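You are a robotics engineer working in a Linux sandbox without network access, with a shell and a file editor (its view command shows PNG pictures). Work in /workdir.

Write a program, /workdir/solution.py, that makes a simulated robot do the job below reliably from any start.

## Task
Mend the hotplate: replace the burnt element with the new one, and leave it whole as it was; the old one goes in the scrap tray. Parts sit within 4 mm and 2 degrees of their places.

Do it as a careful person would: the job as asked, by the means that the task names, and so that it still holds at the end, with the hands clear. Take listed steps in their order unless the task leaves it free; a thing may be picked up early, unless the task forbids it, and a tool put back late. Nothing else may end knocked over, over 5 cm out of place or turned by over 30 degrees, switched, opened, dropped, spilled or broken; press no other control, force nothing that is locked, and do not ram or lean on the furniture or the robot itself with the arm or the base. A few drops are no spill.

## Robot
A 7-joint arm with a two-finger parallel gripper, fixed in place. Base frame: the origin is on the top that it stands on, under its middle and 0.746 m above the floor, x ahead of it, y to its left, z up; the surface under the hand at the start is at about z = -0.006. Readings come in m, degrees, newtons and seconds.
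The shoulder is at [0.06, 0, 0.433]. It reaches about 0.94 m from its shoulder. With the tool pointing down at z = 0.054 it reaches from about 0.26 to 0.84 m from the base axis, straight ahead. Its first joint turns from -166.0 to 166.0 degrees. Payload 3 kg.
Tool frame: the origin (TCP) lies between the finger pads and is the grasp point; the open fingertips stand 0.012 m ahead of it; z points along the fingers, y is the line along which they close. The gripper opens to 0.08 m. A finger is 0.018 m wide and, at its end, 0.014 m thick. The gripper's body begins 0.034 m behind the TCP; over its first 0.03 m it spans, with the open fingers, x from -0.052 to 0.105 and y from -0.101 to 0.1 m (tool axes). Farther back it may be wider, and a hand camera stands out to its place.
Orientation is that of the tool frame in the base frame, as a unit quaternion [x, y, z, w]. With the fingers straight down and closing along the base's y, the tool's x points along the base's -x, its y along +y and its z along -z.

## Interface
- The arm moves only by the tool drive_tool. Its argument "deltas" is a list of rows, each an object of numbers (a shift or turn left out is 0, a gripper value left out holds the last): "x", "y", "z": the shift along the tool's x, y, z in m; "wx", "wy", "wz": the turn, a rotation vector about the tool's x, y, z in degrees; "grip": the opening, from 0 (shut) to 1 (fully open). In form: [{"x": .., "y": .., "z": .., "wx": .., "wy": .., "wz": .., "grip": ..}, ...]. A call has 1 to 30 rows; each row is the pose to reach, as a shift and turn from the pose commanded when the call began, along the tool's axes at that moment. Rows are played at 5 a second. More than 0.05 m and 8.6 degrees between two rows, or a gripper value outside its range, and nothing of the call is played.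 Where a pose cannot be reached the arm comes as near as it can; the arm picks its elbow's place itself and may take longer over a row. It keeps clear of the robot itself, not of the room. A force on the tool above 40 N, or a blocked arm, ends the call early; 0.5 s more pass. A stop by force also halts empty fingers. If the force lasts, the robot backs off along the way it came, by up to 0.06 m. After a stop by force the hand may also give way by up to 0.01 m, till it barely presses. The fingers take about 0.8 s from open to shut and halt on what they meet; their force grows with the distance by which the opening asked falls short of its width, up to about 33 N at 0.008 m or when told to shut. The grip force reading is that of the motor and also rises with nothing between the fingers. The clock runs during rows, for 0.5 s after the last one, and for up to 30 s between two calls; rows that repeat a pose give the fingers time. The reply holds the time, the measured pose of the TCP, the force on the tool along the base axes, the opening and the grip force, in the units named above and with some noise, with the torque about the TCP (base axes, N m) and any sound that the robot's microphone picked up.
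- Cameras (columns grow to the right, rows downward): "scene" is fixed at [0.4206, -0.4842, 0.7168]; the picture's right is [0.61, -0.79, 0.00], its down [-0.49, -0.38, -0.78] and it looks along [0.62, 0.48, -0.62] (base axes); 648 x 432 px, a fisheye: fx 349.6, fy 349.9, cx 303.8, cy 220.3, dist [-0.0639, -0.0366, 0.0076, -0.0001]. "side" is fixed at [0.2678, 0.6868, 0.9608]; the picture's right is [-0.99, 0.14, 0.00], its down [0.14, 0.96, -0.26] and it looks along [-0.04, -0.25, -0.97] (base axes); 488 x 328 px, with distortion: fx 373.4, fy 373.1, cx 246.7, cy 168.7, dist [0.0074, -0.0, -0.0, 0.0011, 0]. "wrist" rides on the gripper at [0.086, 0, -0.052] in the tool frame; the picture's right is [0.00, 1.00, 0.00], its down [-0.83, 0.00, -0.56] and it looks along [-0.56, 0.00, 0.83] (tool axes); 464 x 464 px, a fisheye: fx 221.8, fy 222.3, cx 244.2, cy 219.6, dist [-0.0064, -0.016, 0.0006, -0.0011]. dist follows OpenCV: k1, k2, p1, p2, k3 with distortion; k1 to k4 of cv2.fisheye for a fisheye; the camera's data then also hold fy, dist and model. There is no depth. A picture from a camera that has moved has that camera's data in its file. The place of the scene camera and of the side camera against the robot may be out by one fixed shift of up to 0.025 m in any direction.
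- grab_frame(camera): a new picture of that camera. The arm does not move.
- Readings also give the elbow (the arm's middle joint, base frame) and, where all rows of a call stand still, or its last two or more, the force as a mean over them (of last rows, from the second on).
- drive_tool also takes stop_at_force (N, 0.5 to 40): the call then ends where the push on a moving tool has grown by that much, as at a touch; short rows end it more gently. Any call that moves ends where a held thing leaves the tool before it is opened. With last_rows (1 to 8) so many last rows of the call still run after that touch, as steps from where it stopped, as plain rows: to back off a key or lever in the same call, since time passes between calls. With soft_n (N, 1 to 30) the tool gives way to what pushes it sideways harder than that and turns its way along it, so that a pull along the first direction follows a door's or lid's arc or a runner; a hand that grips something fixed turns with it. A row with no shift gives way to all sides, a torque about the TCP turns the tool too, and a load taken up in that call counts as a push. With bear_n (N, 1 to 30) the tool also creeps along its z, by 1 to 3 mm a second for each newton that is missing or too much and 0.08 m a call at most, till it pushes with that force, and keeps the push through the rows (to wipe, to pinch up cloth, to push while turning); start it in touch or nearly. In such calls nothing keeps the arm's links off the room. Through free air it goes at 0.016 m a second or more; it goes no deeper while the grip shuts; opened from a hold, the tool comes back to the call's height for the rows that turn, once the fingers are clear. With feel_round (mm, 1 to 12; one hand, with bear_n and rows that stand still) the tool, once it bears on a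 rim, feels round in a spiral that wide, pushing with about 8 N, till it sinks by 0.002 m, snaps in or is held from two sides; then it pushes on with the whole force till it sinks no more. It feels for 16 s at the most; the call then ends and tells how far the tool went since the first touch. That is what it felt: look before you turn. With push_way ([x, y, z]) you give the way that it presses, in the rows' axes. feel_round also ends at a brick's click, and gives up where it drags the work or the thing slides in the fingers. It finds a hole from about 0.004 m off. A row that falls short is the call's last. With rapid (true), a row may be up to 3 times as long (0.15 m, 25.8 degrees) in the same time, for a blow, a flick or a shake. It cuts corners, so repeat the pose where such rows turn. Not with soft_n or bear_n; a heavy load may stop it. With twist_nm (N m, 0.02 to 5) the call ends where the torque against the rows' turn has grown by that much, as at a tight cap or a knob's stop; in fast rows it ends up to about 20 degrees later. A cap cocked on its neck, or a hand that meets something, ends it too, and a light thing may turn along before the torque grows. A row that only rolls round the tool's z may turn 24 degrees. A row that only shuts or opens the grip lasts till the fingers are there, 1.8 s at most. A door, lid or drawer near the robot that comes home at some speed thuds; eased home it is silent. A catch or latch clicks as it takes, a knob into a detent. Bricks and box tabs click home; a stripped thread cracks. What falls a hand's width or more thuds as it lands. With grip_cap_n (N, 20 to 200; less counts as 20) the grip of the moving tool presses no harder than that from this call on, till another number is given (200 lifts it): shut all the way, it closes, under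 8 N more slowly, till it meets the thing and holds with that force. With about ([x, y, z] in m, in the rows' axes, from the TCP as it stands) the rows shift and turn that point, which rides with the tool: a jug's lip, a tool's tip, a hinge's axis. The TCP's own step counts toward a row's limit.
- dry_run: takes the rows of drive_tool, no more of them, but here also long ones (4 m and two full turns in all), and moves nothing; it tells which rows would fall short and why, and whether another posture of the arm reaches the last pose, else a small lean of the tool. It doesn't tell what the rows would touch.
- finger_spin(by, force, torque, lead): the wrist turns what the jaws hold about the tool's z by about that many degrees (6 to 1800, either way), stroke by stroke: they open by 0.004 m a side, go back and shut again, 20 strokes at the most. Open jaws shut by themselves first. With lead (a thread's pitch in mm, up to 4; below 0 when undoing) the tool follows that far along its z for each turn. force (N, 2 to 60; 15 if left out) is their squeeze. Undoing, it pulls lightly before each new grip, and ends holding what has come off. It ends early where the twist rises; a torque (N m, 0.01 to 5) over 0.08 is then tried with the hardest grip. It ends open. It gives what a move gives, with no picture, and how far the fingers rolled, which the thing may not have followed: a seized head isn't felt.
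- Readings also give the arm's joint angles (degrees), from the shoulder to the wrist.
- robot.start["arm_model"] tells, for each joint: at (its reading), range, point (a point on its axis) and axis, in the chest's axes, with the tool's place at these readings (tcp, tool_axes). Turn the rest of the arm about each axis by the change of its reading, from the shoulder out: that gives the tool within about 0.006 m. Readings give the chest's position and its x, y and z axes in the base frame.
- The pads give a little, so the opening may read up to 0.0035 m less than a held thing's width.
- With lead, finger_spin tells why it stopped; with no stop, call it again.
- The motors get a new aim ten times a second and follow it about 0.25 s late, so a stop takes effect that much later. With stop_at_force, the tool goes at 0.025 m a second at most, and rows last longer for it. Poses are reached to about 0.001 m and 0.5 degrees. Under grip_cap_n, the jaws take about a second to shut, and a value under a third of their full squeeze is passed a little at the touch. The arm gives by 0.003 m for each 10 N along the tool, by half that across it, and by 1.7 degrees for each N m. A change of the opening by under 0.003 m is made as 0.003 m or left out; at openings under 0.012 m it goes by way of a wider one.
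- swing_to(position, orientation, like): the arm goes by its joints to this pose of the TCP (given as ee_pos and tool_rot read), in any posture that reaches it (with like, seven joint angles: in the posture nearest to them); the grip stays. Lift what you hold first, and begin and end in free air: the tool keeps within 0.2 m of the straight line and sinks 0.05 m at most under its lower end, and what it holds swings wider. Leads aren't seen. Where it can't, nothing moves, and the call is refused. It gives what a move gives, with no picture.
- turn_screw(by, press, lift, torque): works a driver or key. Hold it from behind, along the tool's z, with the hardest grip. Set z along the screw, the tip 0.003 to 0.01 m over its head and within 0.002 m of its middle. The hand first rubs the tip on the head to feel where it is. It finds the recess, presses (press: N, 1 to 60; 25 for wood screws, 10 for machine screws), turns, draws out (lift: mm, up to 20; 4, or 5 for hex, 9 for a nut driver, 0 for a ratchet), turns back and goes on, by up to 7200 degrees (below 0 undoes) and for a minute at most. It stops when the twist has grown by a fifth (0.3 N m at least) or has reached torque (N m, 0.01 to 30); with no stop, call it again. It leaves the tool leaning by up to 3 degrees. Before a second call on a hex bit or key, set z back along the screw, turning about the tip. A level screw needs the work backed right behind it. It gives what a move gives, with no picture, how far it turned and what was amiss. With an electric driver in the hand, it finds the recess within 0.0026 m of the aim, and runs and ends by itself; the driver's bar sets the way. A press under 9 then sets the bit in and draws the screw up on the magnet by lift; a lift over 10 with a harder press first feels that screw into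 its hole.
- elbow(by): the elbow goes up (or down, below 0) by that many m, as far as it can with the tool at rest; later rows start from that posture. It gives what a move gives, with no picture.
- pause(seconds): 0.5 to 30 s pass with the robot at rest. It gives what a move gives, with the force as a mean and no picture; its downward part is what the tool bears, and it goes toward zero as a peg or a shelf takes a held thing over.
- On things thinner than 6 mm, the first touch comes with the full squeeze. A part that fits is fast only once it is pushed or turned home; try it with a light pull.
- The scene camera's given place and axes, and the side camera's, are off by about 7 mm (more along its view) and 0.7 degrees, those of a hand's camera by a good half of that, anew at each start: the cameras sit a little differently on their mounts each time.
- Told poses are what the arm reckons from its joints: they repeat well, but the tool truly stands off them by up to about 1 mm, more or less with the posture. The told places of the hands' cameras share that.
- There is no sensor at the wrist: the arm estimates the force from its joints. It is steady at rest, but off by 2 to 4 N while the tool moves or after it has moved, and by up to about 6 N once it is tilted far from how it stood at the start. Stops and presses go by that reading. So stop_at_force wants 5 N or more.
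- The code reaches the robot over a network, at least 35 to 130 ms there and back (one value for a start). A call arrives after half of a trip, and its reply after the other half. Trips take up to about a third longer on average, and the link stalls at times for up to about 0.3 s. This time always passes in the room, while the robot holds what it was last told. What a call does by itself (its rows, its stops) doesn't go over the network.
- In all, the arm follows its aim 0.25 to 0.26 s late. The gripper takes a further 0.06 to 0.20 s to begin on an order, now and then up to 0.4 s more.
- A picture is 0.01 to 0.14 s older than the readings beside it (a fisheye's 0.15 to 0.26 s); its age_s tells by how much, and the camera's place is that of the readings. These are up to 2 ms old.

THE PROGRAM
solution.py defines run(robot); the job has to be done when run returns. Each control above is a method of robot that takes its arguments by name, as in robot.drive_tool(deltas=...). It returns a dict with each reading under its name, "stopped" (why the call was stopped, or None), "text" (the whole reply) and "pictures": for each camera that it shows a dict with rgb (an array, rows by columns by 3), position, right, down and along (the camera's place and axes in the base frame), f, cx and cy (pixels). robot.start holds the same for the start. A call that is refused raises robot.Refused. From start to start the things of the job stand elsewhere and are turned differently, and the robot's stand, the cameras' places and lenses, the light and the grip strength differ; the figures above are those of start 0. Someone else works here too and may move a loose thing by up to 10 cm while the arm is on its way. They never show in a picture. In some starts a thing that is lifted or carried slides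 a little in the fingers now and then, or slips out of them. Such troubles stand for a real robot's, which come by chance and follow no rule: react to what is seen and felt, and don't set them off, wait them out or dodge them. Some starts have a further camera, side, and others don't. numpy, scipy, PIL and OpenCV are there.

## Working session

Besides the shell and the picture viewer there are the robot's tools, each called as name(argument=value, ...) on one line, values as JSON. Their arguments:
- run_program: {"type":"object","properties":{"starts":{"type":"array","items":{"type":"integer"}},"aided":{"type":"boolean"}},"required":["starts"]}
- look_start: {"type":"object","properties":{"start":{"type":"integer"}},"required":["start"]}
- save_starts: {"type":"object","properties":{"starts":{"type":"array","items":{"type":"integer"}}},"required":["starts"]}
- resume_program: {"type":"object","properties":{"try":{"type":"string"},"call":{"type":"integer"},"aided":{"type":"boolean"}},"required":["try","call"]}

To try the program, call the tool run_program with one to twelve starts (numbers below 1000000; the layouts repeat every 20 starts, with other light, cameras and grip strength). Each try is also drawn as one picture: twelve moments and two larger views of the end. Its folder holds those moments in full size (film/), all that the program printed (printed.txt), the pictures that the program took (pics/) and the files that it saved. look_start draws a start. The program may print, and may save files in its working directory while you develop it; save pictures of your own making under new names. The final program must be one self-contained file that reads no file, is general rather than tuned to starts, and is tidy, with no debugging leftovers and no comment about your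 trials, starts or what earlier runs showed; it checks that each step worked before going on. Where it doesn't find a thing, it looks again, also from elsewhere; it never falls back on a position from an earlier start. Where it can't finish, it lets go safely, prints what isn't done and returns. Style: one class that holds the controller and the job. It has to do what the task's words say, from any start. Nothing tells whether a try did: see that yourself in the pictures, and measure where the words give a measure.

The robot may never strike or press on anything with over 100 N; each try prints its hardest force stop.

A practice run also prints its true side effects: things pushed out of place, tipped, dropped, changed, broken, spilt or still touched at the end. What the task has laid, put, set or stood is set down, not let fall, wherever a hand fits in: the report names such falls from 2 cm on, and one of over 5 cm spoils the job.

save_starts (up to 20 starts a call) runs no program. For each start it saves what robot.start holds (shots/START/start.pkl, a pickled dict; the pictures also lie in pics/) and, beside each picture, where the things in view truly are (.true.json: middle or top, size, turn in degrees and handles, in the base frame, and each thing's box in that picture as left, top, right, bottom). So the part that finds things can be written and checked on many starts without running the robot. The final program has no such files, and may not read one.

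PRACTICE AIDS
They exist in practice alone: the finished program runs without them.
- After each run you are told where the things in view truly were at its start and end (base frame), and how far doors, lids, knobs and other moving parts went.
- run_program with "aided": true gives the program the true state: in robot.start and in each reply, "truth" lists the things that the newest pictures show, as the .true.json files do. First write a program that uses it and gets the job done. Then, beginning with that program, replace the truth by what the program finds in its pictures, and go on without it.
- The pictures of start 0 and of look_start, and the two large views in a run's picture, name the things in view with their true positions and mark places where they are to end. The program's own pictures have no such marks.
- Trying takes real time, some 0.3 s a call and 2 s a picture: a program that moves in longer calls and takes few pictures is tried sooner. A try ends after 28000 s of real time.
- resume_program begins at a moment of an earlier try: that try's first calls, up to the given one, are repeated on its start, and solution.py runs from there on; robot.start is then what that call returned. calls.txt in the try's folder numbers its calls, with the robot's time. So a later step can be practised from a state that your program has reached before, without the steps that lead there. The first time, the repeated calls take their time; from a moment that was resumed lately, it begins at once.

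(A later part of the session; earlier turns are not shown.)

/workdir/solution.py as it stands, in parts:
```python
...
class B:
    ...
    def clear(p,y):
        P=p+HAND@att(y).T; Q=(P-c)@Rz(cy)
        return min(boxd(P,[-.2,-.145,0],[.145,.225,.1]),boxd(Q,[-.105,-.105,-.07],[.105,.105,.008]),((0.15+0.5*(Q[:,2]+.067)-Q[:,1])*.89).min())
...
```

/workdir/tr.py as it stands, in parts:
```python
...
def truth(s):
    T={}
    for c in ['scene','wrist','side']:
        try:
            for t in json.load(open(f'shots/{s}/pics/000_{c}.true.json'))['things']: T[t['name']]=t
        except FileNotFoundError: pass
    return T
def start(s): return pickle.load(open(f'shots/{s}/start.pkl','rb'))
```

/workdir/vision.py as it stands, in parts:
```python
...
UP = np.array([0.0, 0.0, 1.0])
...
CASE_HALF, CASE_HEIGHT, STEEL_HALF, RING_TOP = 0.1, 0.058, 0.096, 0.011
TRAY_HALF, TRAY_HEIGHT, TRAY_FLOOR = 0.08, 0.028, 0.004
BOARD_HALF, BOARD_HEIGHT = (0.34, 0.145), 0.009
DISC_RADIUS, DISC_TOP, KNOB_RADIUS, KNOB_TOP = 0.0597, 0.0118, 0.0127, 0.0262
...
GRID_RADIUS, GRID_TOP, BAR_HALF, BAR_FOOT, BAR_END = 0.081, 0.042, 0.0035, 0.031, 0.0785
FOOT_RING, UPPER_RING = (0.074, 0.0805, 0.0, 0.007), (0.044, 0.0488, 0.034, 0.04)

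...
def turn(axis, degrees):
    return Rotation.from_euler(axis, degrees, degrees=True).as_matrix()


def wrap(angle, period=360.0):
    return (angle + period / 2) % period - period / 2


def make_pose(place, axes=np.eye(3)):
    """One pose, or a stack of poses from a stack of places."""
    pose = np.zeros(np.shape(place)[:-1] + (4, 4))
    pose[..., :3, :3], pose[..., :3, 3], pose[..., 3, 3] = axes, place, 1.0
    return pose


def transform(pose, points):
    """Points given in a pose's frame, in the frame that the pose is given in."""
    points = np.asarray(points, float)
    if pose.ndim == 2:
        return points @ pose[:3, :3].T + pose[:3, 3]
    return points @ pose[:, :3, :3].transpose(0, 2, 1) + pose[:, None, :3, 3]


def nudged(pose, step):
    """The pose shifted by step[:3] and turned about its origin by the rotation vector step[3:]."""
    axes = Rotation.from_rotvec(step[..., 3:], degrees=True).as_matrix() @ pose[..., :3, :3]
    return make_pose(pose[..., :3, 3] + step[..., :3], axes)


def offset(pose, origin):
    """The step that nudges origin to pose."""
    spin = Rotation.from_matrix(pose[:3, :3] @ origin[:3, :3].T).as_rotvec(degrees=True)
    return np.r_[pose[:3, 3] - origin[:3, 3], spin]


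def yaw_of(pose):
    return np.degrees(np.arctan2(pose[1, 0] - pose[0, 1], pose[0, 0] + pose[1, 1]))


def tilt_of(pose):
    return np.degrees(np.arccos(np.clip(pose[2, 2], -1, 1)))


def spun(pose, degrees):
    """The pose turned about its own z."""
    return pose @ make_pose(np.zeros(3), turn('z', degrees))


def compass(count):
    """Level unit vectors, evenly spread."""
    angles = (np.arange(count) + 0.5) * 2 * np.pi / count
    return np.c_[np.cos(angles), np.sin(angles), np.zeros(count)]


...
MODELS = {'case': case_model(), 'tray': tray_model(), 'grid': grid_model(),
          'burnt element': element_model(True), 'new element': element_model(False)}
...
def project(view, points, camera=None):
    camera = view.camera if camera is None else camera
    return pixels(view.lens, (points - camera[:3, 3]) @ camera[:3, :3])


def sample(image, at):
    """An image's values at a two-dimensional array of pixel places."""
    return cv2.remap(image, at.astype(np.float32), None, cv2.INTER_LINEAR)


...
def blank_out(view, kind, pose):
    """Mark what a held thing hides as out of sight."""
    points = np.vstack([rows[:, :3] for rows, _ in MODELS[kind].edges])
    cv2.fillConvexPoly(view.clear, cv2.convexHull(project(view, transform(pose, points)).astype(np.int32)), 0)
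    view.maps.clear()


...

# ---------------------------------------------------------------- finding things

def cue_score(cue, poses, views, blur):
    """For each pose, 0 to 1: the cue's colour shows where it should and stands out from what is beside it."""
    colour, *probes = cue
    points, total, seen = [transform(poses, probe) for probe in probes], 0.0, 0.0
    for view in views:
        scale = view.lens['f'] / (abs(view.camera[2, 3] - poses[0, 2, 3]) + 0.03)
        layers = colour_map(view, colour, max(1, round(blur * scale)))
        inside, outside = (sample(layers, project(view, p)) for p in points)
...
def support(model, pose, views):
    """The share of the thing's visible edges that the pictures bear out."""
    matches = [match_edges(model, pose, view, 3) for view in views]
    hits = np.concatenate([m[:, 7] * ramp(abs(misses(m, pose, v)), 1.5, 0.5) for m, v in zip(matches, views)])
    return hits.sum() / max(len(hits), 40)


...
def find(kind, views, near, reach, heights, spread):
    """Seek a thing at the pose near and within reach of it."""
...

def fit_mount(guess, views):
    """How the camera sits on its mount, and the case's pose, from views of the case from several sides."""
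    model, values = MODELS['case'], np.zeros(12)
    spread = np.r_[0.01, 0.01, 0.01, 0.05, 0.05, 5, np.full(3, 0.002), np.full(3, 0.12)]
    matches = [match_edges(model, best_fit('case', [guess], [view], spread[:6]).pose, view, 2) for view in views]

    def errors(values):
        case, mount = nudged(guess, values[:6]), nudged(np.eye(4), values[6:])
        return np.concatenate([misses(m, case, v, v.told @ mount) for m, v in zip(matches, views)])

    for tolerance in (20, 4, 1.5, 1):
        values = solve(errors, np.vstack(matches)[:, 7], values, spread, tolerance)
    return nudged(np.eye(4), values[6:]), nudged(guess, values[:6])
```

```bash
cd /workdir && python - <<'E'
s=open('/workdir/vision.py').read()
s=s.replace("FOOT_RING, UPPER_RING =","TABLE_DEPTH = CASE_HEIGHT + BOARD_HEIGHT\nFOOT_RING, UPPER_RING =",1)
s=s.replace('''# ---------------------------------------------------------------- finding things
''','''# ---------------------------------------------------------------- finding things

# How far a pose may be off its guess: the shift along x, y, z and the turn about them.
FLAT = np.array([0.01, 0.01, 0.001, 0.05, 0.05, 6])
LEVEL = np.array([0.01, 0.01, 0.008, 0.05, 0.05, 6])
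FREE = np.array([0.01, 0.01, 0.01, 8, 8, 6])
CLOSE = np.array([0.003, 0.003, 0.003, 1.5, 1.5, 4])

''')
s=s.replace('''def fit_mount(''','''def find_part(kind, views, near, reach, top):
    """Seek a loose part, lying flat on the table, the board or the case (whose top is given), or else leaning."""
    flat = find(kind, views, near, reach, [top - TABLE_DEPTH, top - CASE_HEIGHT, top], FLAT)
    leaning = find(kind, views, flat.pose, reach, top + np.arange(-0.06, 0.03, 0.02), FREE) if flat.sure < 0.8 else flat
    return leaning if leaning.sure > flat.sure + 0.08 else flat


def looks_bare(middle, radius, views):
    """Whether a round patch is all pale table top."""
    points = (np.linspace(0, radius, 6)[:, None, None] * compass(24) + middle)
    pale = np.zeros(points.shape[:2], bool)
    for view in views:
        at = project(view, points)
        rgb = sample(cv2.blur(view.rgb, (5, 5)), at)
        pale |= (sample(view.clear, at) > 0.9) & (rgb.min(2) > 0.35) & (rgb.min(2) > 0.72 * rgb.max(2))
    return pale.mean() > 0.98


def fit_mount(''')
open('/workdir/vision.py','w').write(s)
E
cat > control.py <<'E'


# ---------------------------------------------------------------- the hand

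DOWN = np.diag([-1.0, 1.0, -1.0, 1.0])
SHOULDER = np.array([0.06, 0.0, 0.0])
STAND = [-0.2, -0.145, -0.1], [0.145, 0.225, 0.1]
HAND = np.array([[x, side * y, -z] for z in (0.034, 0.07, 0.11) for side in (-1, 1)
                 for x, y in ((-0.052, 0.02), (-0.04, 0.06), (-0.04, 0.1), (0.04, 0.1), (0.04, 0.05), (0.108, 0.02))])
FAST, CARRY, SLOW, CREEP = 0.04, 0.025, 0.004, 0.001    # m a row


def raised(pose, height):
    return make_pose(pose[:3, 3] + UP * height, pose[:3, :3])


def at_height(pose, height):
    return raised(pose, height - pose[2, 3])


def backed(tool, distance):
    return tool @ make_pose(-UP * distance)


def apart(pose, other):
    """The level distance between two poses."""
    return np.linalg.norm(pose[:2, 3] - other[:2, 3])


def azimuth(place):
    return np.degrees(np.arctan2(place[1], place[0] - SHOULDER[0]))


def roll_of(tool):
    """The hand's turn against the direction from the shoulder; the wrist's range is centred on 45."""
    return wrap(yaw_of(tool @ DOWN) - azimuth(tool[:3, 3]) - 45) + 45


def pointing_down(place, roll, pitch=0):
    return make_pose(place, turn('z', azimuth(place) + roll) @ turn('y', pitch)) @ DOWN


def path(start, goal, step):
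    """Poses along a straight line, turning the way round that the wrist allows."""
    twist = np.r_[np.zeros(5), roll_of(goal) + azimuth(goal[:3, 3]) - roll_of(start) - azimuth(start[:3, 3])]
    rest = offset(goal, nudged(start, twist))
    count = int(max(np.linalg.norm(rest[:3]) / step, (abs(twist[5]) + np.linalg.norm(rest[3:])) / 5.5)) + 1
    return [nudged(nudged(start, twist * share), rest * share) for share in np.arange(1, count + 1) / count]


def box_distance(points, low, high):
    """The least distance of the points from a box, below zero inside it."""
    beyond = np.maximum(np.subtract(low, points), np.subtract(points, high))
    return (np.linalg.norm(beyond.clip(0), axis=-1) + beyond.max(-1).clip(None, 0)).min()


def require(condition, complaint):
    if not condition:
        raise RuntimeError(complaint)


# ---------------------------------------------------------------- the job

class Mender:
    """Drives the arm and does the job. A step that goes wrong raises RuntimeError and is tried again."""

    def __init__(self, robot):
        self.robot = robot
        self.mount = np.eye(4)     # how the wrist camera sits off its told place
        self.poses = {}            # where each thing was last seen
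        self.held = None           # the part in the fingers
        self.in_hand = None        # its pose in the tool's frame
        self.snapped = False       # whether the new element has gone home
        self.spots = []            # bare places on the table
        self.random = np.random.default_rng(0)
        self.setbacks = 0          # failed tries at the present step
        self.note(robot.start)

    def run(self):
        steps = [('find the hotplate', self.survey),
                 ('take the grid off', lambda: self.bring('grid', 'table', self.grid_is_aside)),
                 ('put the burnt element in the tray', lambda: self.bring('burnt element', 'tray', self.is_scrapped)),
                 ('fit the new element', lambda: self.bring('new element', 'case', self.element_is_home)),
                 ('put the grid back', lambda: self.bring('grid', 'case', self.grid_is_home))]
        while steps and self.persist(*steps[0]):
            steps.pop(0)
        self.persist('clear the hand', self.withdraw)
        print('Not done: ' + '; '.join(words for words, _ in steps) if steps else 'The hotplate is mended.')

    def persist(self, words, step):
        for self.setbacks in range(8):
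            try:
                if self.setbacks:
                    self.free_hand()
                step()
                return True
            except (RuntimeError, self.robot.Refused) as trouble:
                print(f'Trying to {words}: {trouble}')
        return False

    # -------- moving

    def note(self, reply):
        """Take in the readings of a reply."""
        self.reply = reply
        self.tool = make_pose(reply['ee_pos'], Rotation.from_quat(reply['tool_rot']).as_matrix())
        if self.held:
            kind = self.held
            self.poses[kind] = self.tool @ self.in_hand
            if reply['width'] < 0.012:
                self.held = None
                raise RuntimeError(f'the {kind} slipped out of the fingers')

    def drive(self, poses, grip=None, **options):
        rows = [dict(zip(('x', 'y', 'z', 'wx', 'wy', 'wz'), offset(np.linalg.inv(self.tool) @ pose, np.eye(4)).tolist()))
                for pose in poses]
        self.note(self.robot.drive_tool(deltas=rows if grip is None else [dict(row, grip=grip) for row in rows], **options))
        return self.reply['stopped']

    def move(self, goal, step, rest=0, **options):
        """Go straight to goal; gives why the move was stopped, if it was."""
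        poses = path(self.tool, goal, step) + [goal] * rest
        for part in np.array_split(poses, (len(poses) + 29) // 30):
            if self.drive(part, **options):
                break
        return self.reply['stopped']

    def go(self, goal, step=None):
        """Move through free air."""
        stopped = self.move(goal, step or (CARRY if self.held else FAST))
        require(not stopped, stopped)
        require(np.linalg.norm(offset(goal, self.tool)[:3]) < 0.008, 'the arm fell short')

    def feel(self, goal, step=CREEP):
        """Move until a touch; gives how far the goal still is."""
        self.move(goal, step, stop_at_force=7)
        return np.linalg.norm(offset(goal, self.tool)[:3])

    def bear(self, rise):
        """Aim that much higher, against whatever holds the tool; gives the upward force on it."""
        self.move(raised(self.tool, rise), CREEP, rest=3)
        return self.reply['contact_force'][2]

    def set_grip(self, opening):
        self.drive([self.tool] * 2, grip=opening)

    @property
    def top(self):
        return self.poses['case'][2, 3]

    def safe_height(self):
        """The tool's height at which it, and what it holds, passes over the things on the bench."""
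        if 'board' not in self.poses:
            return 0.35
        if not self.held:
            return self.top + 0.11
        highest, radius = (KNOB_TOP, GRID_RADIUS) if self.held == 'grid' else (RING_TOP, DISC_RADIUS)
        droop = radius * np.sin(np.radians(tilt_of(self.poses[self.held])))
        return self.top + highest + 0.022 + self.in_hand[2, 3] + droop

    def rise(self):
        if self.tool[2, 3] < self.safe_height() - 0.002:
            self.go(at_height(self.tool, self.safe_height()), CARRY / 2)

    def travel(self, goal):
        """Go up and across, to end above goal."""
        self.rise()
        self.go(at_height(goal, max(goal[2, 3], self.safe_height())))

    def clearance(self, tool):
        """The room between the hand's body and the stand, the case, the leaflet behind the board and the table."""
        points = transform(tool, HAND)
        by_case, by_board = (transform(np.linalg.inv(self.poses[name]), points) for name in ('case', 'board'))
        above_table = by_board[:, 2] + TABLE_DEPTH
        return min(box_distance(points, *STAND),
                   box_distance(by_case, [-CASE_HALF, -CASE_HALF, -0.1], [CASE_HALF, CASE_HALF, RING_TOP]),
                   0.9 * (BOARD_HALF[1] + 0.005 + above_table / 2 - by_board[:, 1]).min(),
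                   above_table.min() - BOARD_HEIGHT - TRAY_HEIGHT / 2)

    def strain(self, tool):
        """How awkward a pose of the hand is; after setbacks chance has a say, so that other ways get tried."""
        roll = roll_of(tool)
        return (((roll - 30) / 120) ** 2 + 0.3 * max(0, -85 - roll, roll - 175)
                + (max(0, 0.028 - self.clearance(tool)) / 0.008) ** 2 + self.setbacks * self.random.random() / 2)

    # -------- looking

    def look(self):
        """Take a picture at rest. It also tells how a held part sits in the fingers."""
        self.note(self.robot.pause(seconds=0.5))
        picture = self.robot.grab_frame(camera='wrist')['pictures']['wrist']
        view = make_view(picture, self.tool, self.reply['width'], self.mount)
        if self.held:
            guesses = [backed(self.tool, -slide) @ self.in_hand for slide in (0, 0.004, 0.008)]
            found = best_fit(self.held, guesses, [view], CLOSE)
            require(found.sure > SURE, f'cannot see how the {self.held} sits in the fingers')
            self.poses[self.held], self.in_hand = found.pose, np.linalg.inv(self.tool) @ found.pose
            blank_out(view, self.held, found.pose)
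        return view

    def look_from(self, place, roll, pitch=0):
        """Look down from above a place, keeping within the arm's easy reach."""
        out = np.r_[place[:2], 0] - SHOULDER
        out *= np.clip(np.linalg.norm(out), 0.3, 0.7) / np.linalg.norm(out)
        self.travel(pointing_down(SHOULDER + out + UP * place[2], roll, pitch))
        return self.look()

    def accept(self, kind, found):
        """Keep a sure finding. Of the four turns in which a square thing looks alike, the nearest to its last counts."""
        if found.sure > SURE:
            quarters = 0 if MODELS[kind].knob else round((yaw_of(self.poses[kind]) - yaw_of(found.pose)) / 90)
            self.poses[kind] = spun(found.pose, 90 * quarters)
        return found.sure > SURE

    def follow(self, kind, views):
        """Find the case or the tray in views of where it was."""
        height = self.poses['board'][2, 3] - (CASE_HEIGHT if kind == 'tray' else 0)
        return self.accept(kind, find(kind, views, at_height(self.poses[kind], height), 0.15, [height], FLAT))

    def locate(self, kind):
        """Find a thing from two sides: where it was last, or else anywhere on the bench."""
        board, last = self.poses['board'], self.poses[kind]
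        sweep = [board @ make_pose([x, y, 0]) for x in (-0.24, 0, 0.24) for y in (0, -0.24)]
        for number, near in enumerate([last, last] + sorted(sweep, key=lambda pose: apart(pose, last))):
            x, y, _ = transform(np.linalg.inv(board), near[:3, 3])
            place = transform(board, [x, min(y, 0.06), 0.15 if number or self.held else 0])
            rolls = sorted((-40, 120) if number == 1 else (0, 80), key=lambda roll: abs(roll - roll_of(self.tool)))
            views = [self.look_from(place, roll) for roll in rolls]
            if kind != 'case' and apart(near, self.poses['case']) < 0.05:
                self.follow('case', views)
            if (self.follow(kind, views) if kind in ('case', 'tray')
                    else self.accept(kind, find_part(kind, views, near, 0.18, self.top))):
                return views
        raise RuntimeError(f'cannot find the {kind}')

    def scout(self):
        """Find the case and the tray beside it, first from where the hand is and then from all round."""
        side = 1 if azimuth(self.tool[:3, 3]) > 0 else -1
        circuit = [SHOULDER + turn('z', side * angle) @ [0.45, 0, 0] for angle in (45, 90, 45, 0, -45, -90)]
        for place, roll in [(self.tool[:3, 3], roll_of(self.tool))] + [(place, 20 * self.setbacks) for place in circuit]:
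            views = [self.look_from(place, roll)]
            case = find('case', views, at_height(make_pose(place), TABLE_DEPTH), 0.55, [TABLE_DEPTH], LEVEL)
            if case.sure < SURE / 2 or apart(case.pose, make_pose(SHOULDER)) < 0.2:
                continue
            views = [self.look_from(case.pose[:3, 3], 0)]
            case = find('case', views, case.pose, 0.3, [TABLE_DEPTH], LEVEL)
            foot = raised(case.pose, -CASE_HEIGHT)
            tray = find('tray', views, foot, 0.4, [foot[2, 3]], LEVEL)
            if min(case.sure, tray.sure) > SURE:
                away = case.pose[:3, 3] - tray.pose[:3, 3]
                return max((spun(case.pose, a) for a in range(0, 360, 90)), key=lambda pose: pose[:3, 0] @ away), tray.pose
        raise RuntimeError('no hotplate with a tray beside it is in sight')

    def survey(self):
        """Find the hotplate, calibrate the camera on it, and note the bare places on the table before it."""
        self.poses = {}
        case, tray = self.scout()
        self.poses = {'case': case, 'board': case}
        views = [self.look_from(raised(case, height)[:3, 3], roll, pitch) for height, roll, pitch in
                 ((0.24, -50, 0), (0.11, -50, 0), (0.13, 10, 30), (0.11, 40, 0), (0.11, 130, 0), (0.24, 100, 0))]
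        self.mount, case = fit_mount(case, views)
        for view in views:
            view.camera = view.told @ self.mount
        require(min(support(MODELS['case'], case, [view]) for view in views) > 0.3, 'the views of the case disagree')
        self.poses = {'case': case, 'board': case, 'grid': case, 'burnt element': case, 'tray': tray,
                      'new element': case @ make_pose([0.24, 0, -CASE_HEIGHT])}
        spots = [case @ make_pose([x, -BOARD_HALF[1] - 0.115, -TABLE_DEPTH]) for x in np.arange(-0.3, 0.31, 0.03)]
        self.spots = [spot for spot in spots if looks_bare(spot[:3, 3], GRID_RADIUS + 0.015, views)]
        require(self.spots, 'there is no room on the table for the grid')

    # -------- handling

    def bring(self, kind, site, is_there):
        """Bring a part to the table, the tray or the case, and see that it is there."""
        if is_there(self.locate(kind)):
            return
        self.take(kind, site)
        self.put(site)
        require(is_there(self.locate(kind)), f'the {kind} is not where it should be')

    def placings(self, kind, site):
        """The poses, in the site's frame, in which a part may be put down there, each with a cost."""
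        if site == 'case':
            return [(spun(np.eye(4), a), 10 * bool(a)) for a in range(0, 360, 90 if kind == 'grid' else 180)]
        return [(spun(make_pose(UP * (TRAY_FLOOR if site == 'tray' else 0)), a), 0) for a in range(0, 360, 15)]

    def easiest_placing(self, kind, site, grip):
        return min(((placing, cost + self.strain(self.poses[site] @ placing @ grip))
                    for placing, cost in self.placings(kind, site)), key=lambda choice: choice[1])

    def choose_grip(self, kind, site):
        """The tool's pose in the part's frame: across the grid's crossing, or on the knob with a socket in sight."""
        def cost(grip):
            here = self.strain(self.poses[kind] @ grip)
            if site != 'case':
                return here
            return here + self.easiest_placing(kind, site, grip)[1] + (0 if kind == 'grid' else 4 * grip[1, 0] ** 6)

        height, every = (GRID_TOP, 90) if kind == 'grid' else (KNOB_TOP, 10)
        return min((spun(make_pose(UP * height), angle) @ DOWN for angle in range(0, 360, every)), key=cost)

    def take(self, kind, site):
        grip = self.choose_grip(kind, site)
        hover = backed(self.poses[kind] @ grip, 0.045)
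        self.travel(hover)
        self.go(hover, CARRY)
        views = [self.look()]
        if self.sits_in_case(kind, 0.006, 180) and site != 'case':
            require(self.follow('case', views) and self.sits_in_case(kind, 0.01, 180), 'the case has moved')
            self.poses[kind] = make_pose(self.poses['case'][:3, 3], turn('z', yaw_of(self.poses[kind])))
        else:
            require(self.accept(kind, best_fit(kind, [self.poses[kind]], views, CLOSE)), f'the {kind} has moved')
        goal = self.poses[kind] @ grip
        self.set_grip(0.58)
        self.feel(backed(goal, 0.02), SLOW)
        require(self.feel(goal) < 0.004, f'the fingers met something on the way to the {kind}')
        if self.reply['stopped']:
            self.bear(0.001)
        self.set_grip(0.0)
        require(0.02 < self.reply['width'] < 0.036, f'the fingers did not shut on the {kind}')
        self.held, self.in_hand = kind, np.linalg.inv(self.tool) @ self.poses[kind]
        require(self.comes_free(), f'the {kind} is stuck')
        self.go(raised(self.tool, 0.012), SLOW)
        self.rise()
        self.look()

    def comes_free(self):
        """Pull lightly at the held part. If it is fast, ease off and let go of it."""
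        if self.bear(0.006) > -11.5:
            return True
        self.bear(-0.006)
        self.let_go()
        return False

    def let_go(self):
        """Open part way, as the fingers' backs would catch in the grid, and fully once they are clear."""
        self.held = None
        self.set_grip(0.55)
        self.go(backed(self.tool, 0.035), 2 * SLOW)
        self.set_grip(1.0)

    def choose_spot(self):
        """The handiest bare place on the table that no loose thing is near."""
        others = [self.poses[kind] for kind in ('grid', 'burnt element', 'new element', 'tray') if kind != self.held]

        def cost(spot):
            reach = apart(spot, make_pose(SHOULDER))
            return (apart(spot, self.poses['case']) + 8 * max(0, 0.38 - reach, reach - 0.68)
                    + 12 * max(0, 0.14 - box_distance(spot[None, :3, 3], *STAND))
                    + 30 * sum(max(0, 0.22 - apart(spot, other)) for other in others)
                    + self.setbacks * self.random.random() / 10)

        return min(self.spots, key=cost)

    def put(self, site):
        """Carry the held part to the table, the tray or the case, line it up, set it down and let go."""
        kind = self.held
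        if site == 'table':
            self.poses[site] = self.choose_spot()
        placing, _ = self.easiest_placing(kind, site, np.linalg.inv(self.in_hand))

        def aim(height):
            return raised(self.poses[site] @ placing @ np.linalg.inv(self.in_hand), height)

        self.travel(aim(0))
        views = [self.look()]
        if site != 'table' and not (self.follow(site, views) and apart(self.tool, aim(0)) < 0.01):
            self.locate(site)
            placing, _ = self.easiest_placing(kind, site, np.linalg.inv(self.in_hand))
            self.travel(aim(0))
            views = [self.look()]
        hover = RING_TOP + 0.009 if site == 'case' else 0.04
        self.go(aim(hover), 2 * SLOW)
        for _ in range(3 if site == 'case' else 0):
            require(self.follow(site, views + [self.look()]) and apart(self.tool, aim(0)) < 0.01, 'the case has moved')
            error = offset(aim(hover), self.tool)
            if np.linalg.norm(error[:2]) < 0.0007 and np.linalg.norm(error[3:]) < 0.8:
                break
            self.feel(aim(hover), 2 * CREEP)
        self.feel(aim(-0.006))
        require(self.reply['stopped'], f'nothing bears the {kind}')
        if site == 'case':
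            self.press_home()
        require(self.tool[2, 3] - aim(0)[2, 3] < (0.005 if site == 'case' else 0.012), f'the {kind} does not go down')
        if (kind, site) == ('new element', 'case') and not self.snapped:
            self.snapped = not self.comes_free()
            require(self.snapped, 'the new element does not hold')
        else:
            self.let_go()

    def press_home(self):
        """Press in small steps: lightly while the part finds its seat, and the element then firmly till it snaps."""
        start, pushed, self.snapped = self.tool[2, 3], 0.0, self.snapped and self.held == 'grid'
        while pushed < 0.03:
            force = self.bear(-0.0015)
            pushed += 0.0015
            seating = self.held == 'new element' and self.poses[self.held][2, 3] - self.top < 0.005
            if self.held == 'new element' and any(word in str(self.reply.get('heard')) for word in ('snap', 'click')):
                self.snapped = True
                break
            if self.reply['stopped']:
                return
            if force > (31 if seating else 3 if self.held == 'grid' else 14):
                break
        self.bear(pushed - (start - self.tool[2, 3]))

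    def free_hand(self):
        """After a setback: set down what the hand holds, on the table or else where it is, and stand clear."""
        if self.held and self.comes_free():
            try:
                self.put('table')
            except (RuntimeError, self.robot.Refused):
                if self.held:
                    self.feel(at_height(self.tool, self.top - TABLE_DEPTH))
                    self.let_go()
        self.rise()
        self.set_grip(1.0)

    def withdraw(self):
        self.free_hand()
        self.go(at_height(self.tool, max(self.tool[2, 3], 0.28)))

    # -------- checks

    def sits_in_case(self, kind, distance, degrees):
        pose = np.linalg.inv(self.poses['case']) @ self.poses[kind]
        return (np.linalg.norm(pose[:3, 3]) < distance and tilt_of(pose) < degrees
                and abs(wrap(yaw_of(pose), 90 if kind == 'grid' else 180)) < degrees)

    def grid_is_aside(self, views):
        return all(apart(self.poses['grid'], self.poses[other]) > 0.2 for other in ('case', 'tray', 'new element'))

    def is_scrapped(self, views):
        if apart(self.poses['burnt element'], self.poses['tray']) < 0.15:
            self.follow('tray', views)
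        x, y, z = transform(np.linalg.inv(self.poses['tray']), self.poses['burnt element'][:3, 3])
        return max(abs(x), abs(y)) < TRAY_HALF - DISC_RADIUS + 0.003 and z < TRAY_FLOOR + 0.007

    def element_is_home(self, views):
        return self.snapped and self.sits_in_case('new element', 0.004, 6)

    def grid_is_home(self, views):
        return self.sits_in_case('grid', 0.0028, 1.3)


def run(robot):
    Mender(robot).run()
E
sed -i 's/^CLOSE = \(.*\)$/CLOSE = \1\nSURE = 0.38/' vision.py
cat > harness.py <<'E'


# ===== development harness
import sys as _sys, pickle as _pk, traceback as _tb
np.set_printoptions(precision=1,suppress=True,linewidth=200)
_N={'case':'hotplate case','grid':'pan grid','tray':'scrap tray'}
def _tp(T,k):
    t=T[_N.get(k,k)]; R=turn('z',t['yaw']); c=np.array(t['centre'])
    return make_pose(c+{'case':R@[0,.0055,.0235]}.get(k,0),R),t['tilt']
class Dev(Mender):
    def __init__(s,robot):
        s.T={}; s.n=0; s.drops=dict(DROPS); g=robot.grab_frame
        s.rnd=np.random.default_rng(int(robot.start['pictures']['wrist']['rgb'].sum())+SEED)
        class R:
            def __getattr__(_,k): return getattr(robot,k)
            def grab_frame(_,**k): r=g(**k); s.tru(r); return r
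        super().__init__(R())
    def tru(s,r):
        for t in r.get('truth') or []: s.T[t['name']]=t
    def note(s,r):
        s.tru(r)
        if r.get('heard'): print('  HEARD',r['t'],r['heard'],r['contact_force'])
        if r['stopped']: print('  STOP',r['t'],r['stopped'][:75],r['ee_pos'])
        super().note(r)
    def err(s,k,p):
        if _N.get(k,k) not in s.T: return (p[:3,3]*1e3,round(yaw_of(p),1),round(tilt_of(p),1))
        t,tilt=_tp(s.T,k); c=transform(p,UP*{'case':0,'grid':.0215,'tray':.014}.get(k,.0135))
        return f"err {(c-t[:3,3])*1e3} yaw {wrap(yaw_of(p)-yaw_of(t),{'n':360,'b':180,'t':90}.get(k[0],360)):.1f} tilt {tilt_of(p):.1f}/{tilt}"
    def look(s):
        s.n+=1
        try: return super().look()
        finally:
            _pk.dump(dict(pictures={'wrist':_L[0]},T=dict(s.T),tool=s.tool,width=s.reply['width'],mount=s.mount,poses=dict(s.poses),held=s.held),open(f'v{s.n}.pkl','wb'))
            print('look',s.n,'t',s.reply['t'],'roll',round(roll_of(s.tool)),s.held or '',s.err(s.held,s.poses[s.held])+f' sure {_S[0]:.2f}' if s.held and s.T else '')
    def accept(s,k,f):
        ok=super().accept(k,f); print('  accept',k,ok,round(f.sure,2),s.err(k,s.poses[k] if ok else f.pose)); return ok
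    def bear(s,d):
        f=super().bear(d); print('  bear',round(d*1e3,1),s.reply['contact_force'],'z',round((s.tool[2,3]-s.top)*1e3,1)); return f
    def survey(s):
        super().survey(); print('survey',s.err('case',s.poses['case']),offset(s.mount,np.eye(4))*[1e3,1e3,1e3,10,10,10],len(s.spots))
    def set_grip(s,o):
        super().set_grip(o)
        if o==0: print('  shut',s.reply['width'],s.reply['contact_force'],'clear',round(s.clearance(s.tool),3),s.reply['joint angles'])
    def travel(s,goal):
        k=s.held
        if k and s.drops.get(k) and apart(goal,s.tool)>.12 and s.rnd.random()<s.drops[k]:
            s.drops[k]=0; s.rise(); P=path(s.tool,at_height(goal,s.safe_height()),CARRY)[:30]; i=int(s.rnd.integers(len(P)))
            rows=[dict(zip(('x','y','z','wx','wy','wz'),offset(np.linalg.inv(s.tool)@p,np.eye(4)).tolist()),**({'grip':.5} if j>=i else {})) for j,p in enumerate(P[:i+4])]
            print('FORCED DROP',k,i,len(P)); s.robot.drive_tool(deltas=rows); s.note(s.robot.drive_tool(deltas=[{'grip':0}]*3))
        super().travel(goal)
_mv,_bf=make_view,best_fit; _L=[0]; _S=[0]
def make_view(p,*a): _L[0]=p; return _mv(p,*a)
def best_fit(*a): f=_bf(*a); _S[0]=f.sure; return f
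def run(robot):
    out=_sys.stdout; _sys.stdout=open('log.txt','w',buffering=1); d=Dev(robot)
    try: d.run()
    except Exception: _tb.print_exc(file=_sys.stdout)
    finally: _sys.stdout.close(); _sys.stdout=out
    L=open('log.txt').read().splitlines(); print('\n'.join(l[:130] for l in L if l.startswith(('Try','FORCED')) or l is L[-1]))
E
cat > mk.sh <<'E'
#!/bin/bash
# mk.sh            -> clean solution ; mk.sh dev '{drops}' seed -> with harness
cd /workdir; cat vision.py control.py > solution.py; cp solution.py sol.py
if [ "$1" = dev ]; then echo "DROPS=${2:-dict()}; SEED=${3:-0}" >> solution.py; cat harness.py >> solution.py; fi
python -c "import solution"
E
chmod +x mk.sh; ./mk.sh dev
cat > t9.py <<'E'
from sol import *; from tr import *; import time
for i in range(20):
    s=start(i); T=truth(i); g=T.get('pan grid') or T.get('burnt element'); tool=make_pose(s['ee_pos'])@DOWN
    v=make_view(s['pictures']['wrist'],tool,.08,np.eye(4)); t=time.time()
    f=find('case',[v],at_height(make_pose(s['ee_pos']),TABLE_DEPTH),.55,[TABLE_DEPTH],LEVEL)
    print(i,round(f.sure,2),((f.pose[:2,3]-g['centre'][:2])*1e3).round(),round(time.time()-t,1),end=' | ')
E
python t9.py
```

```text
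0 0.93 [-7. -4.] 0.4 | 1 1.0 [ 1. -2.] 0.3 | 2 0.94 [-1. -3.] 0.4 | 3 0.86 [-8. -1.] 0.3 | 4 1.0 [-2. -5.] 0.3 | 5 1.0 [-4. -1.] 0.3 | 6 1.0 [-4. -3.] 0.3 | 7 0.85 [-6.  0.] 0.3 | 8 0.86 [4. 4.] 0.3 | 9 0.87 [-14.   1.] 0.3 | 10 0.86 [-4.  0.] 0.3 | 11 0.94 [-4. -3.] 0.3 | 12 1.0 [-1. -2.] 0.3 | 13 0.8 [ 3. -5.] 0.3 | 14 1.0 [-5. -6.] 0.3 | 15 0.85 [  1. -10.] 0.3 | 16 1.0 [-2. -4.] 0.3 | 17 0.56 [-11. -15.] 0.3 | 18 0.95 [-9. -5.] 0.3 | 19 1.0 [-2.  0.] 0.3 | 
```

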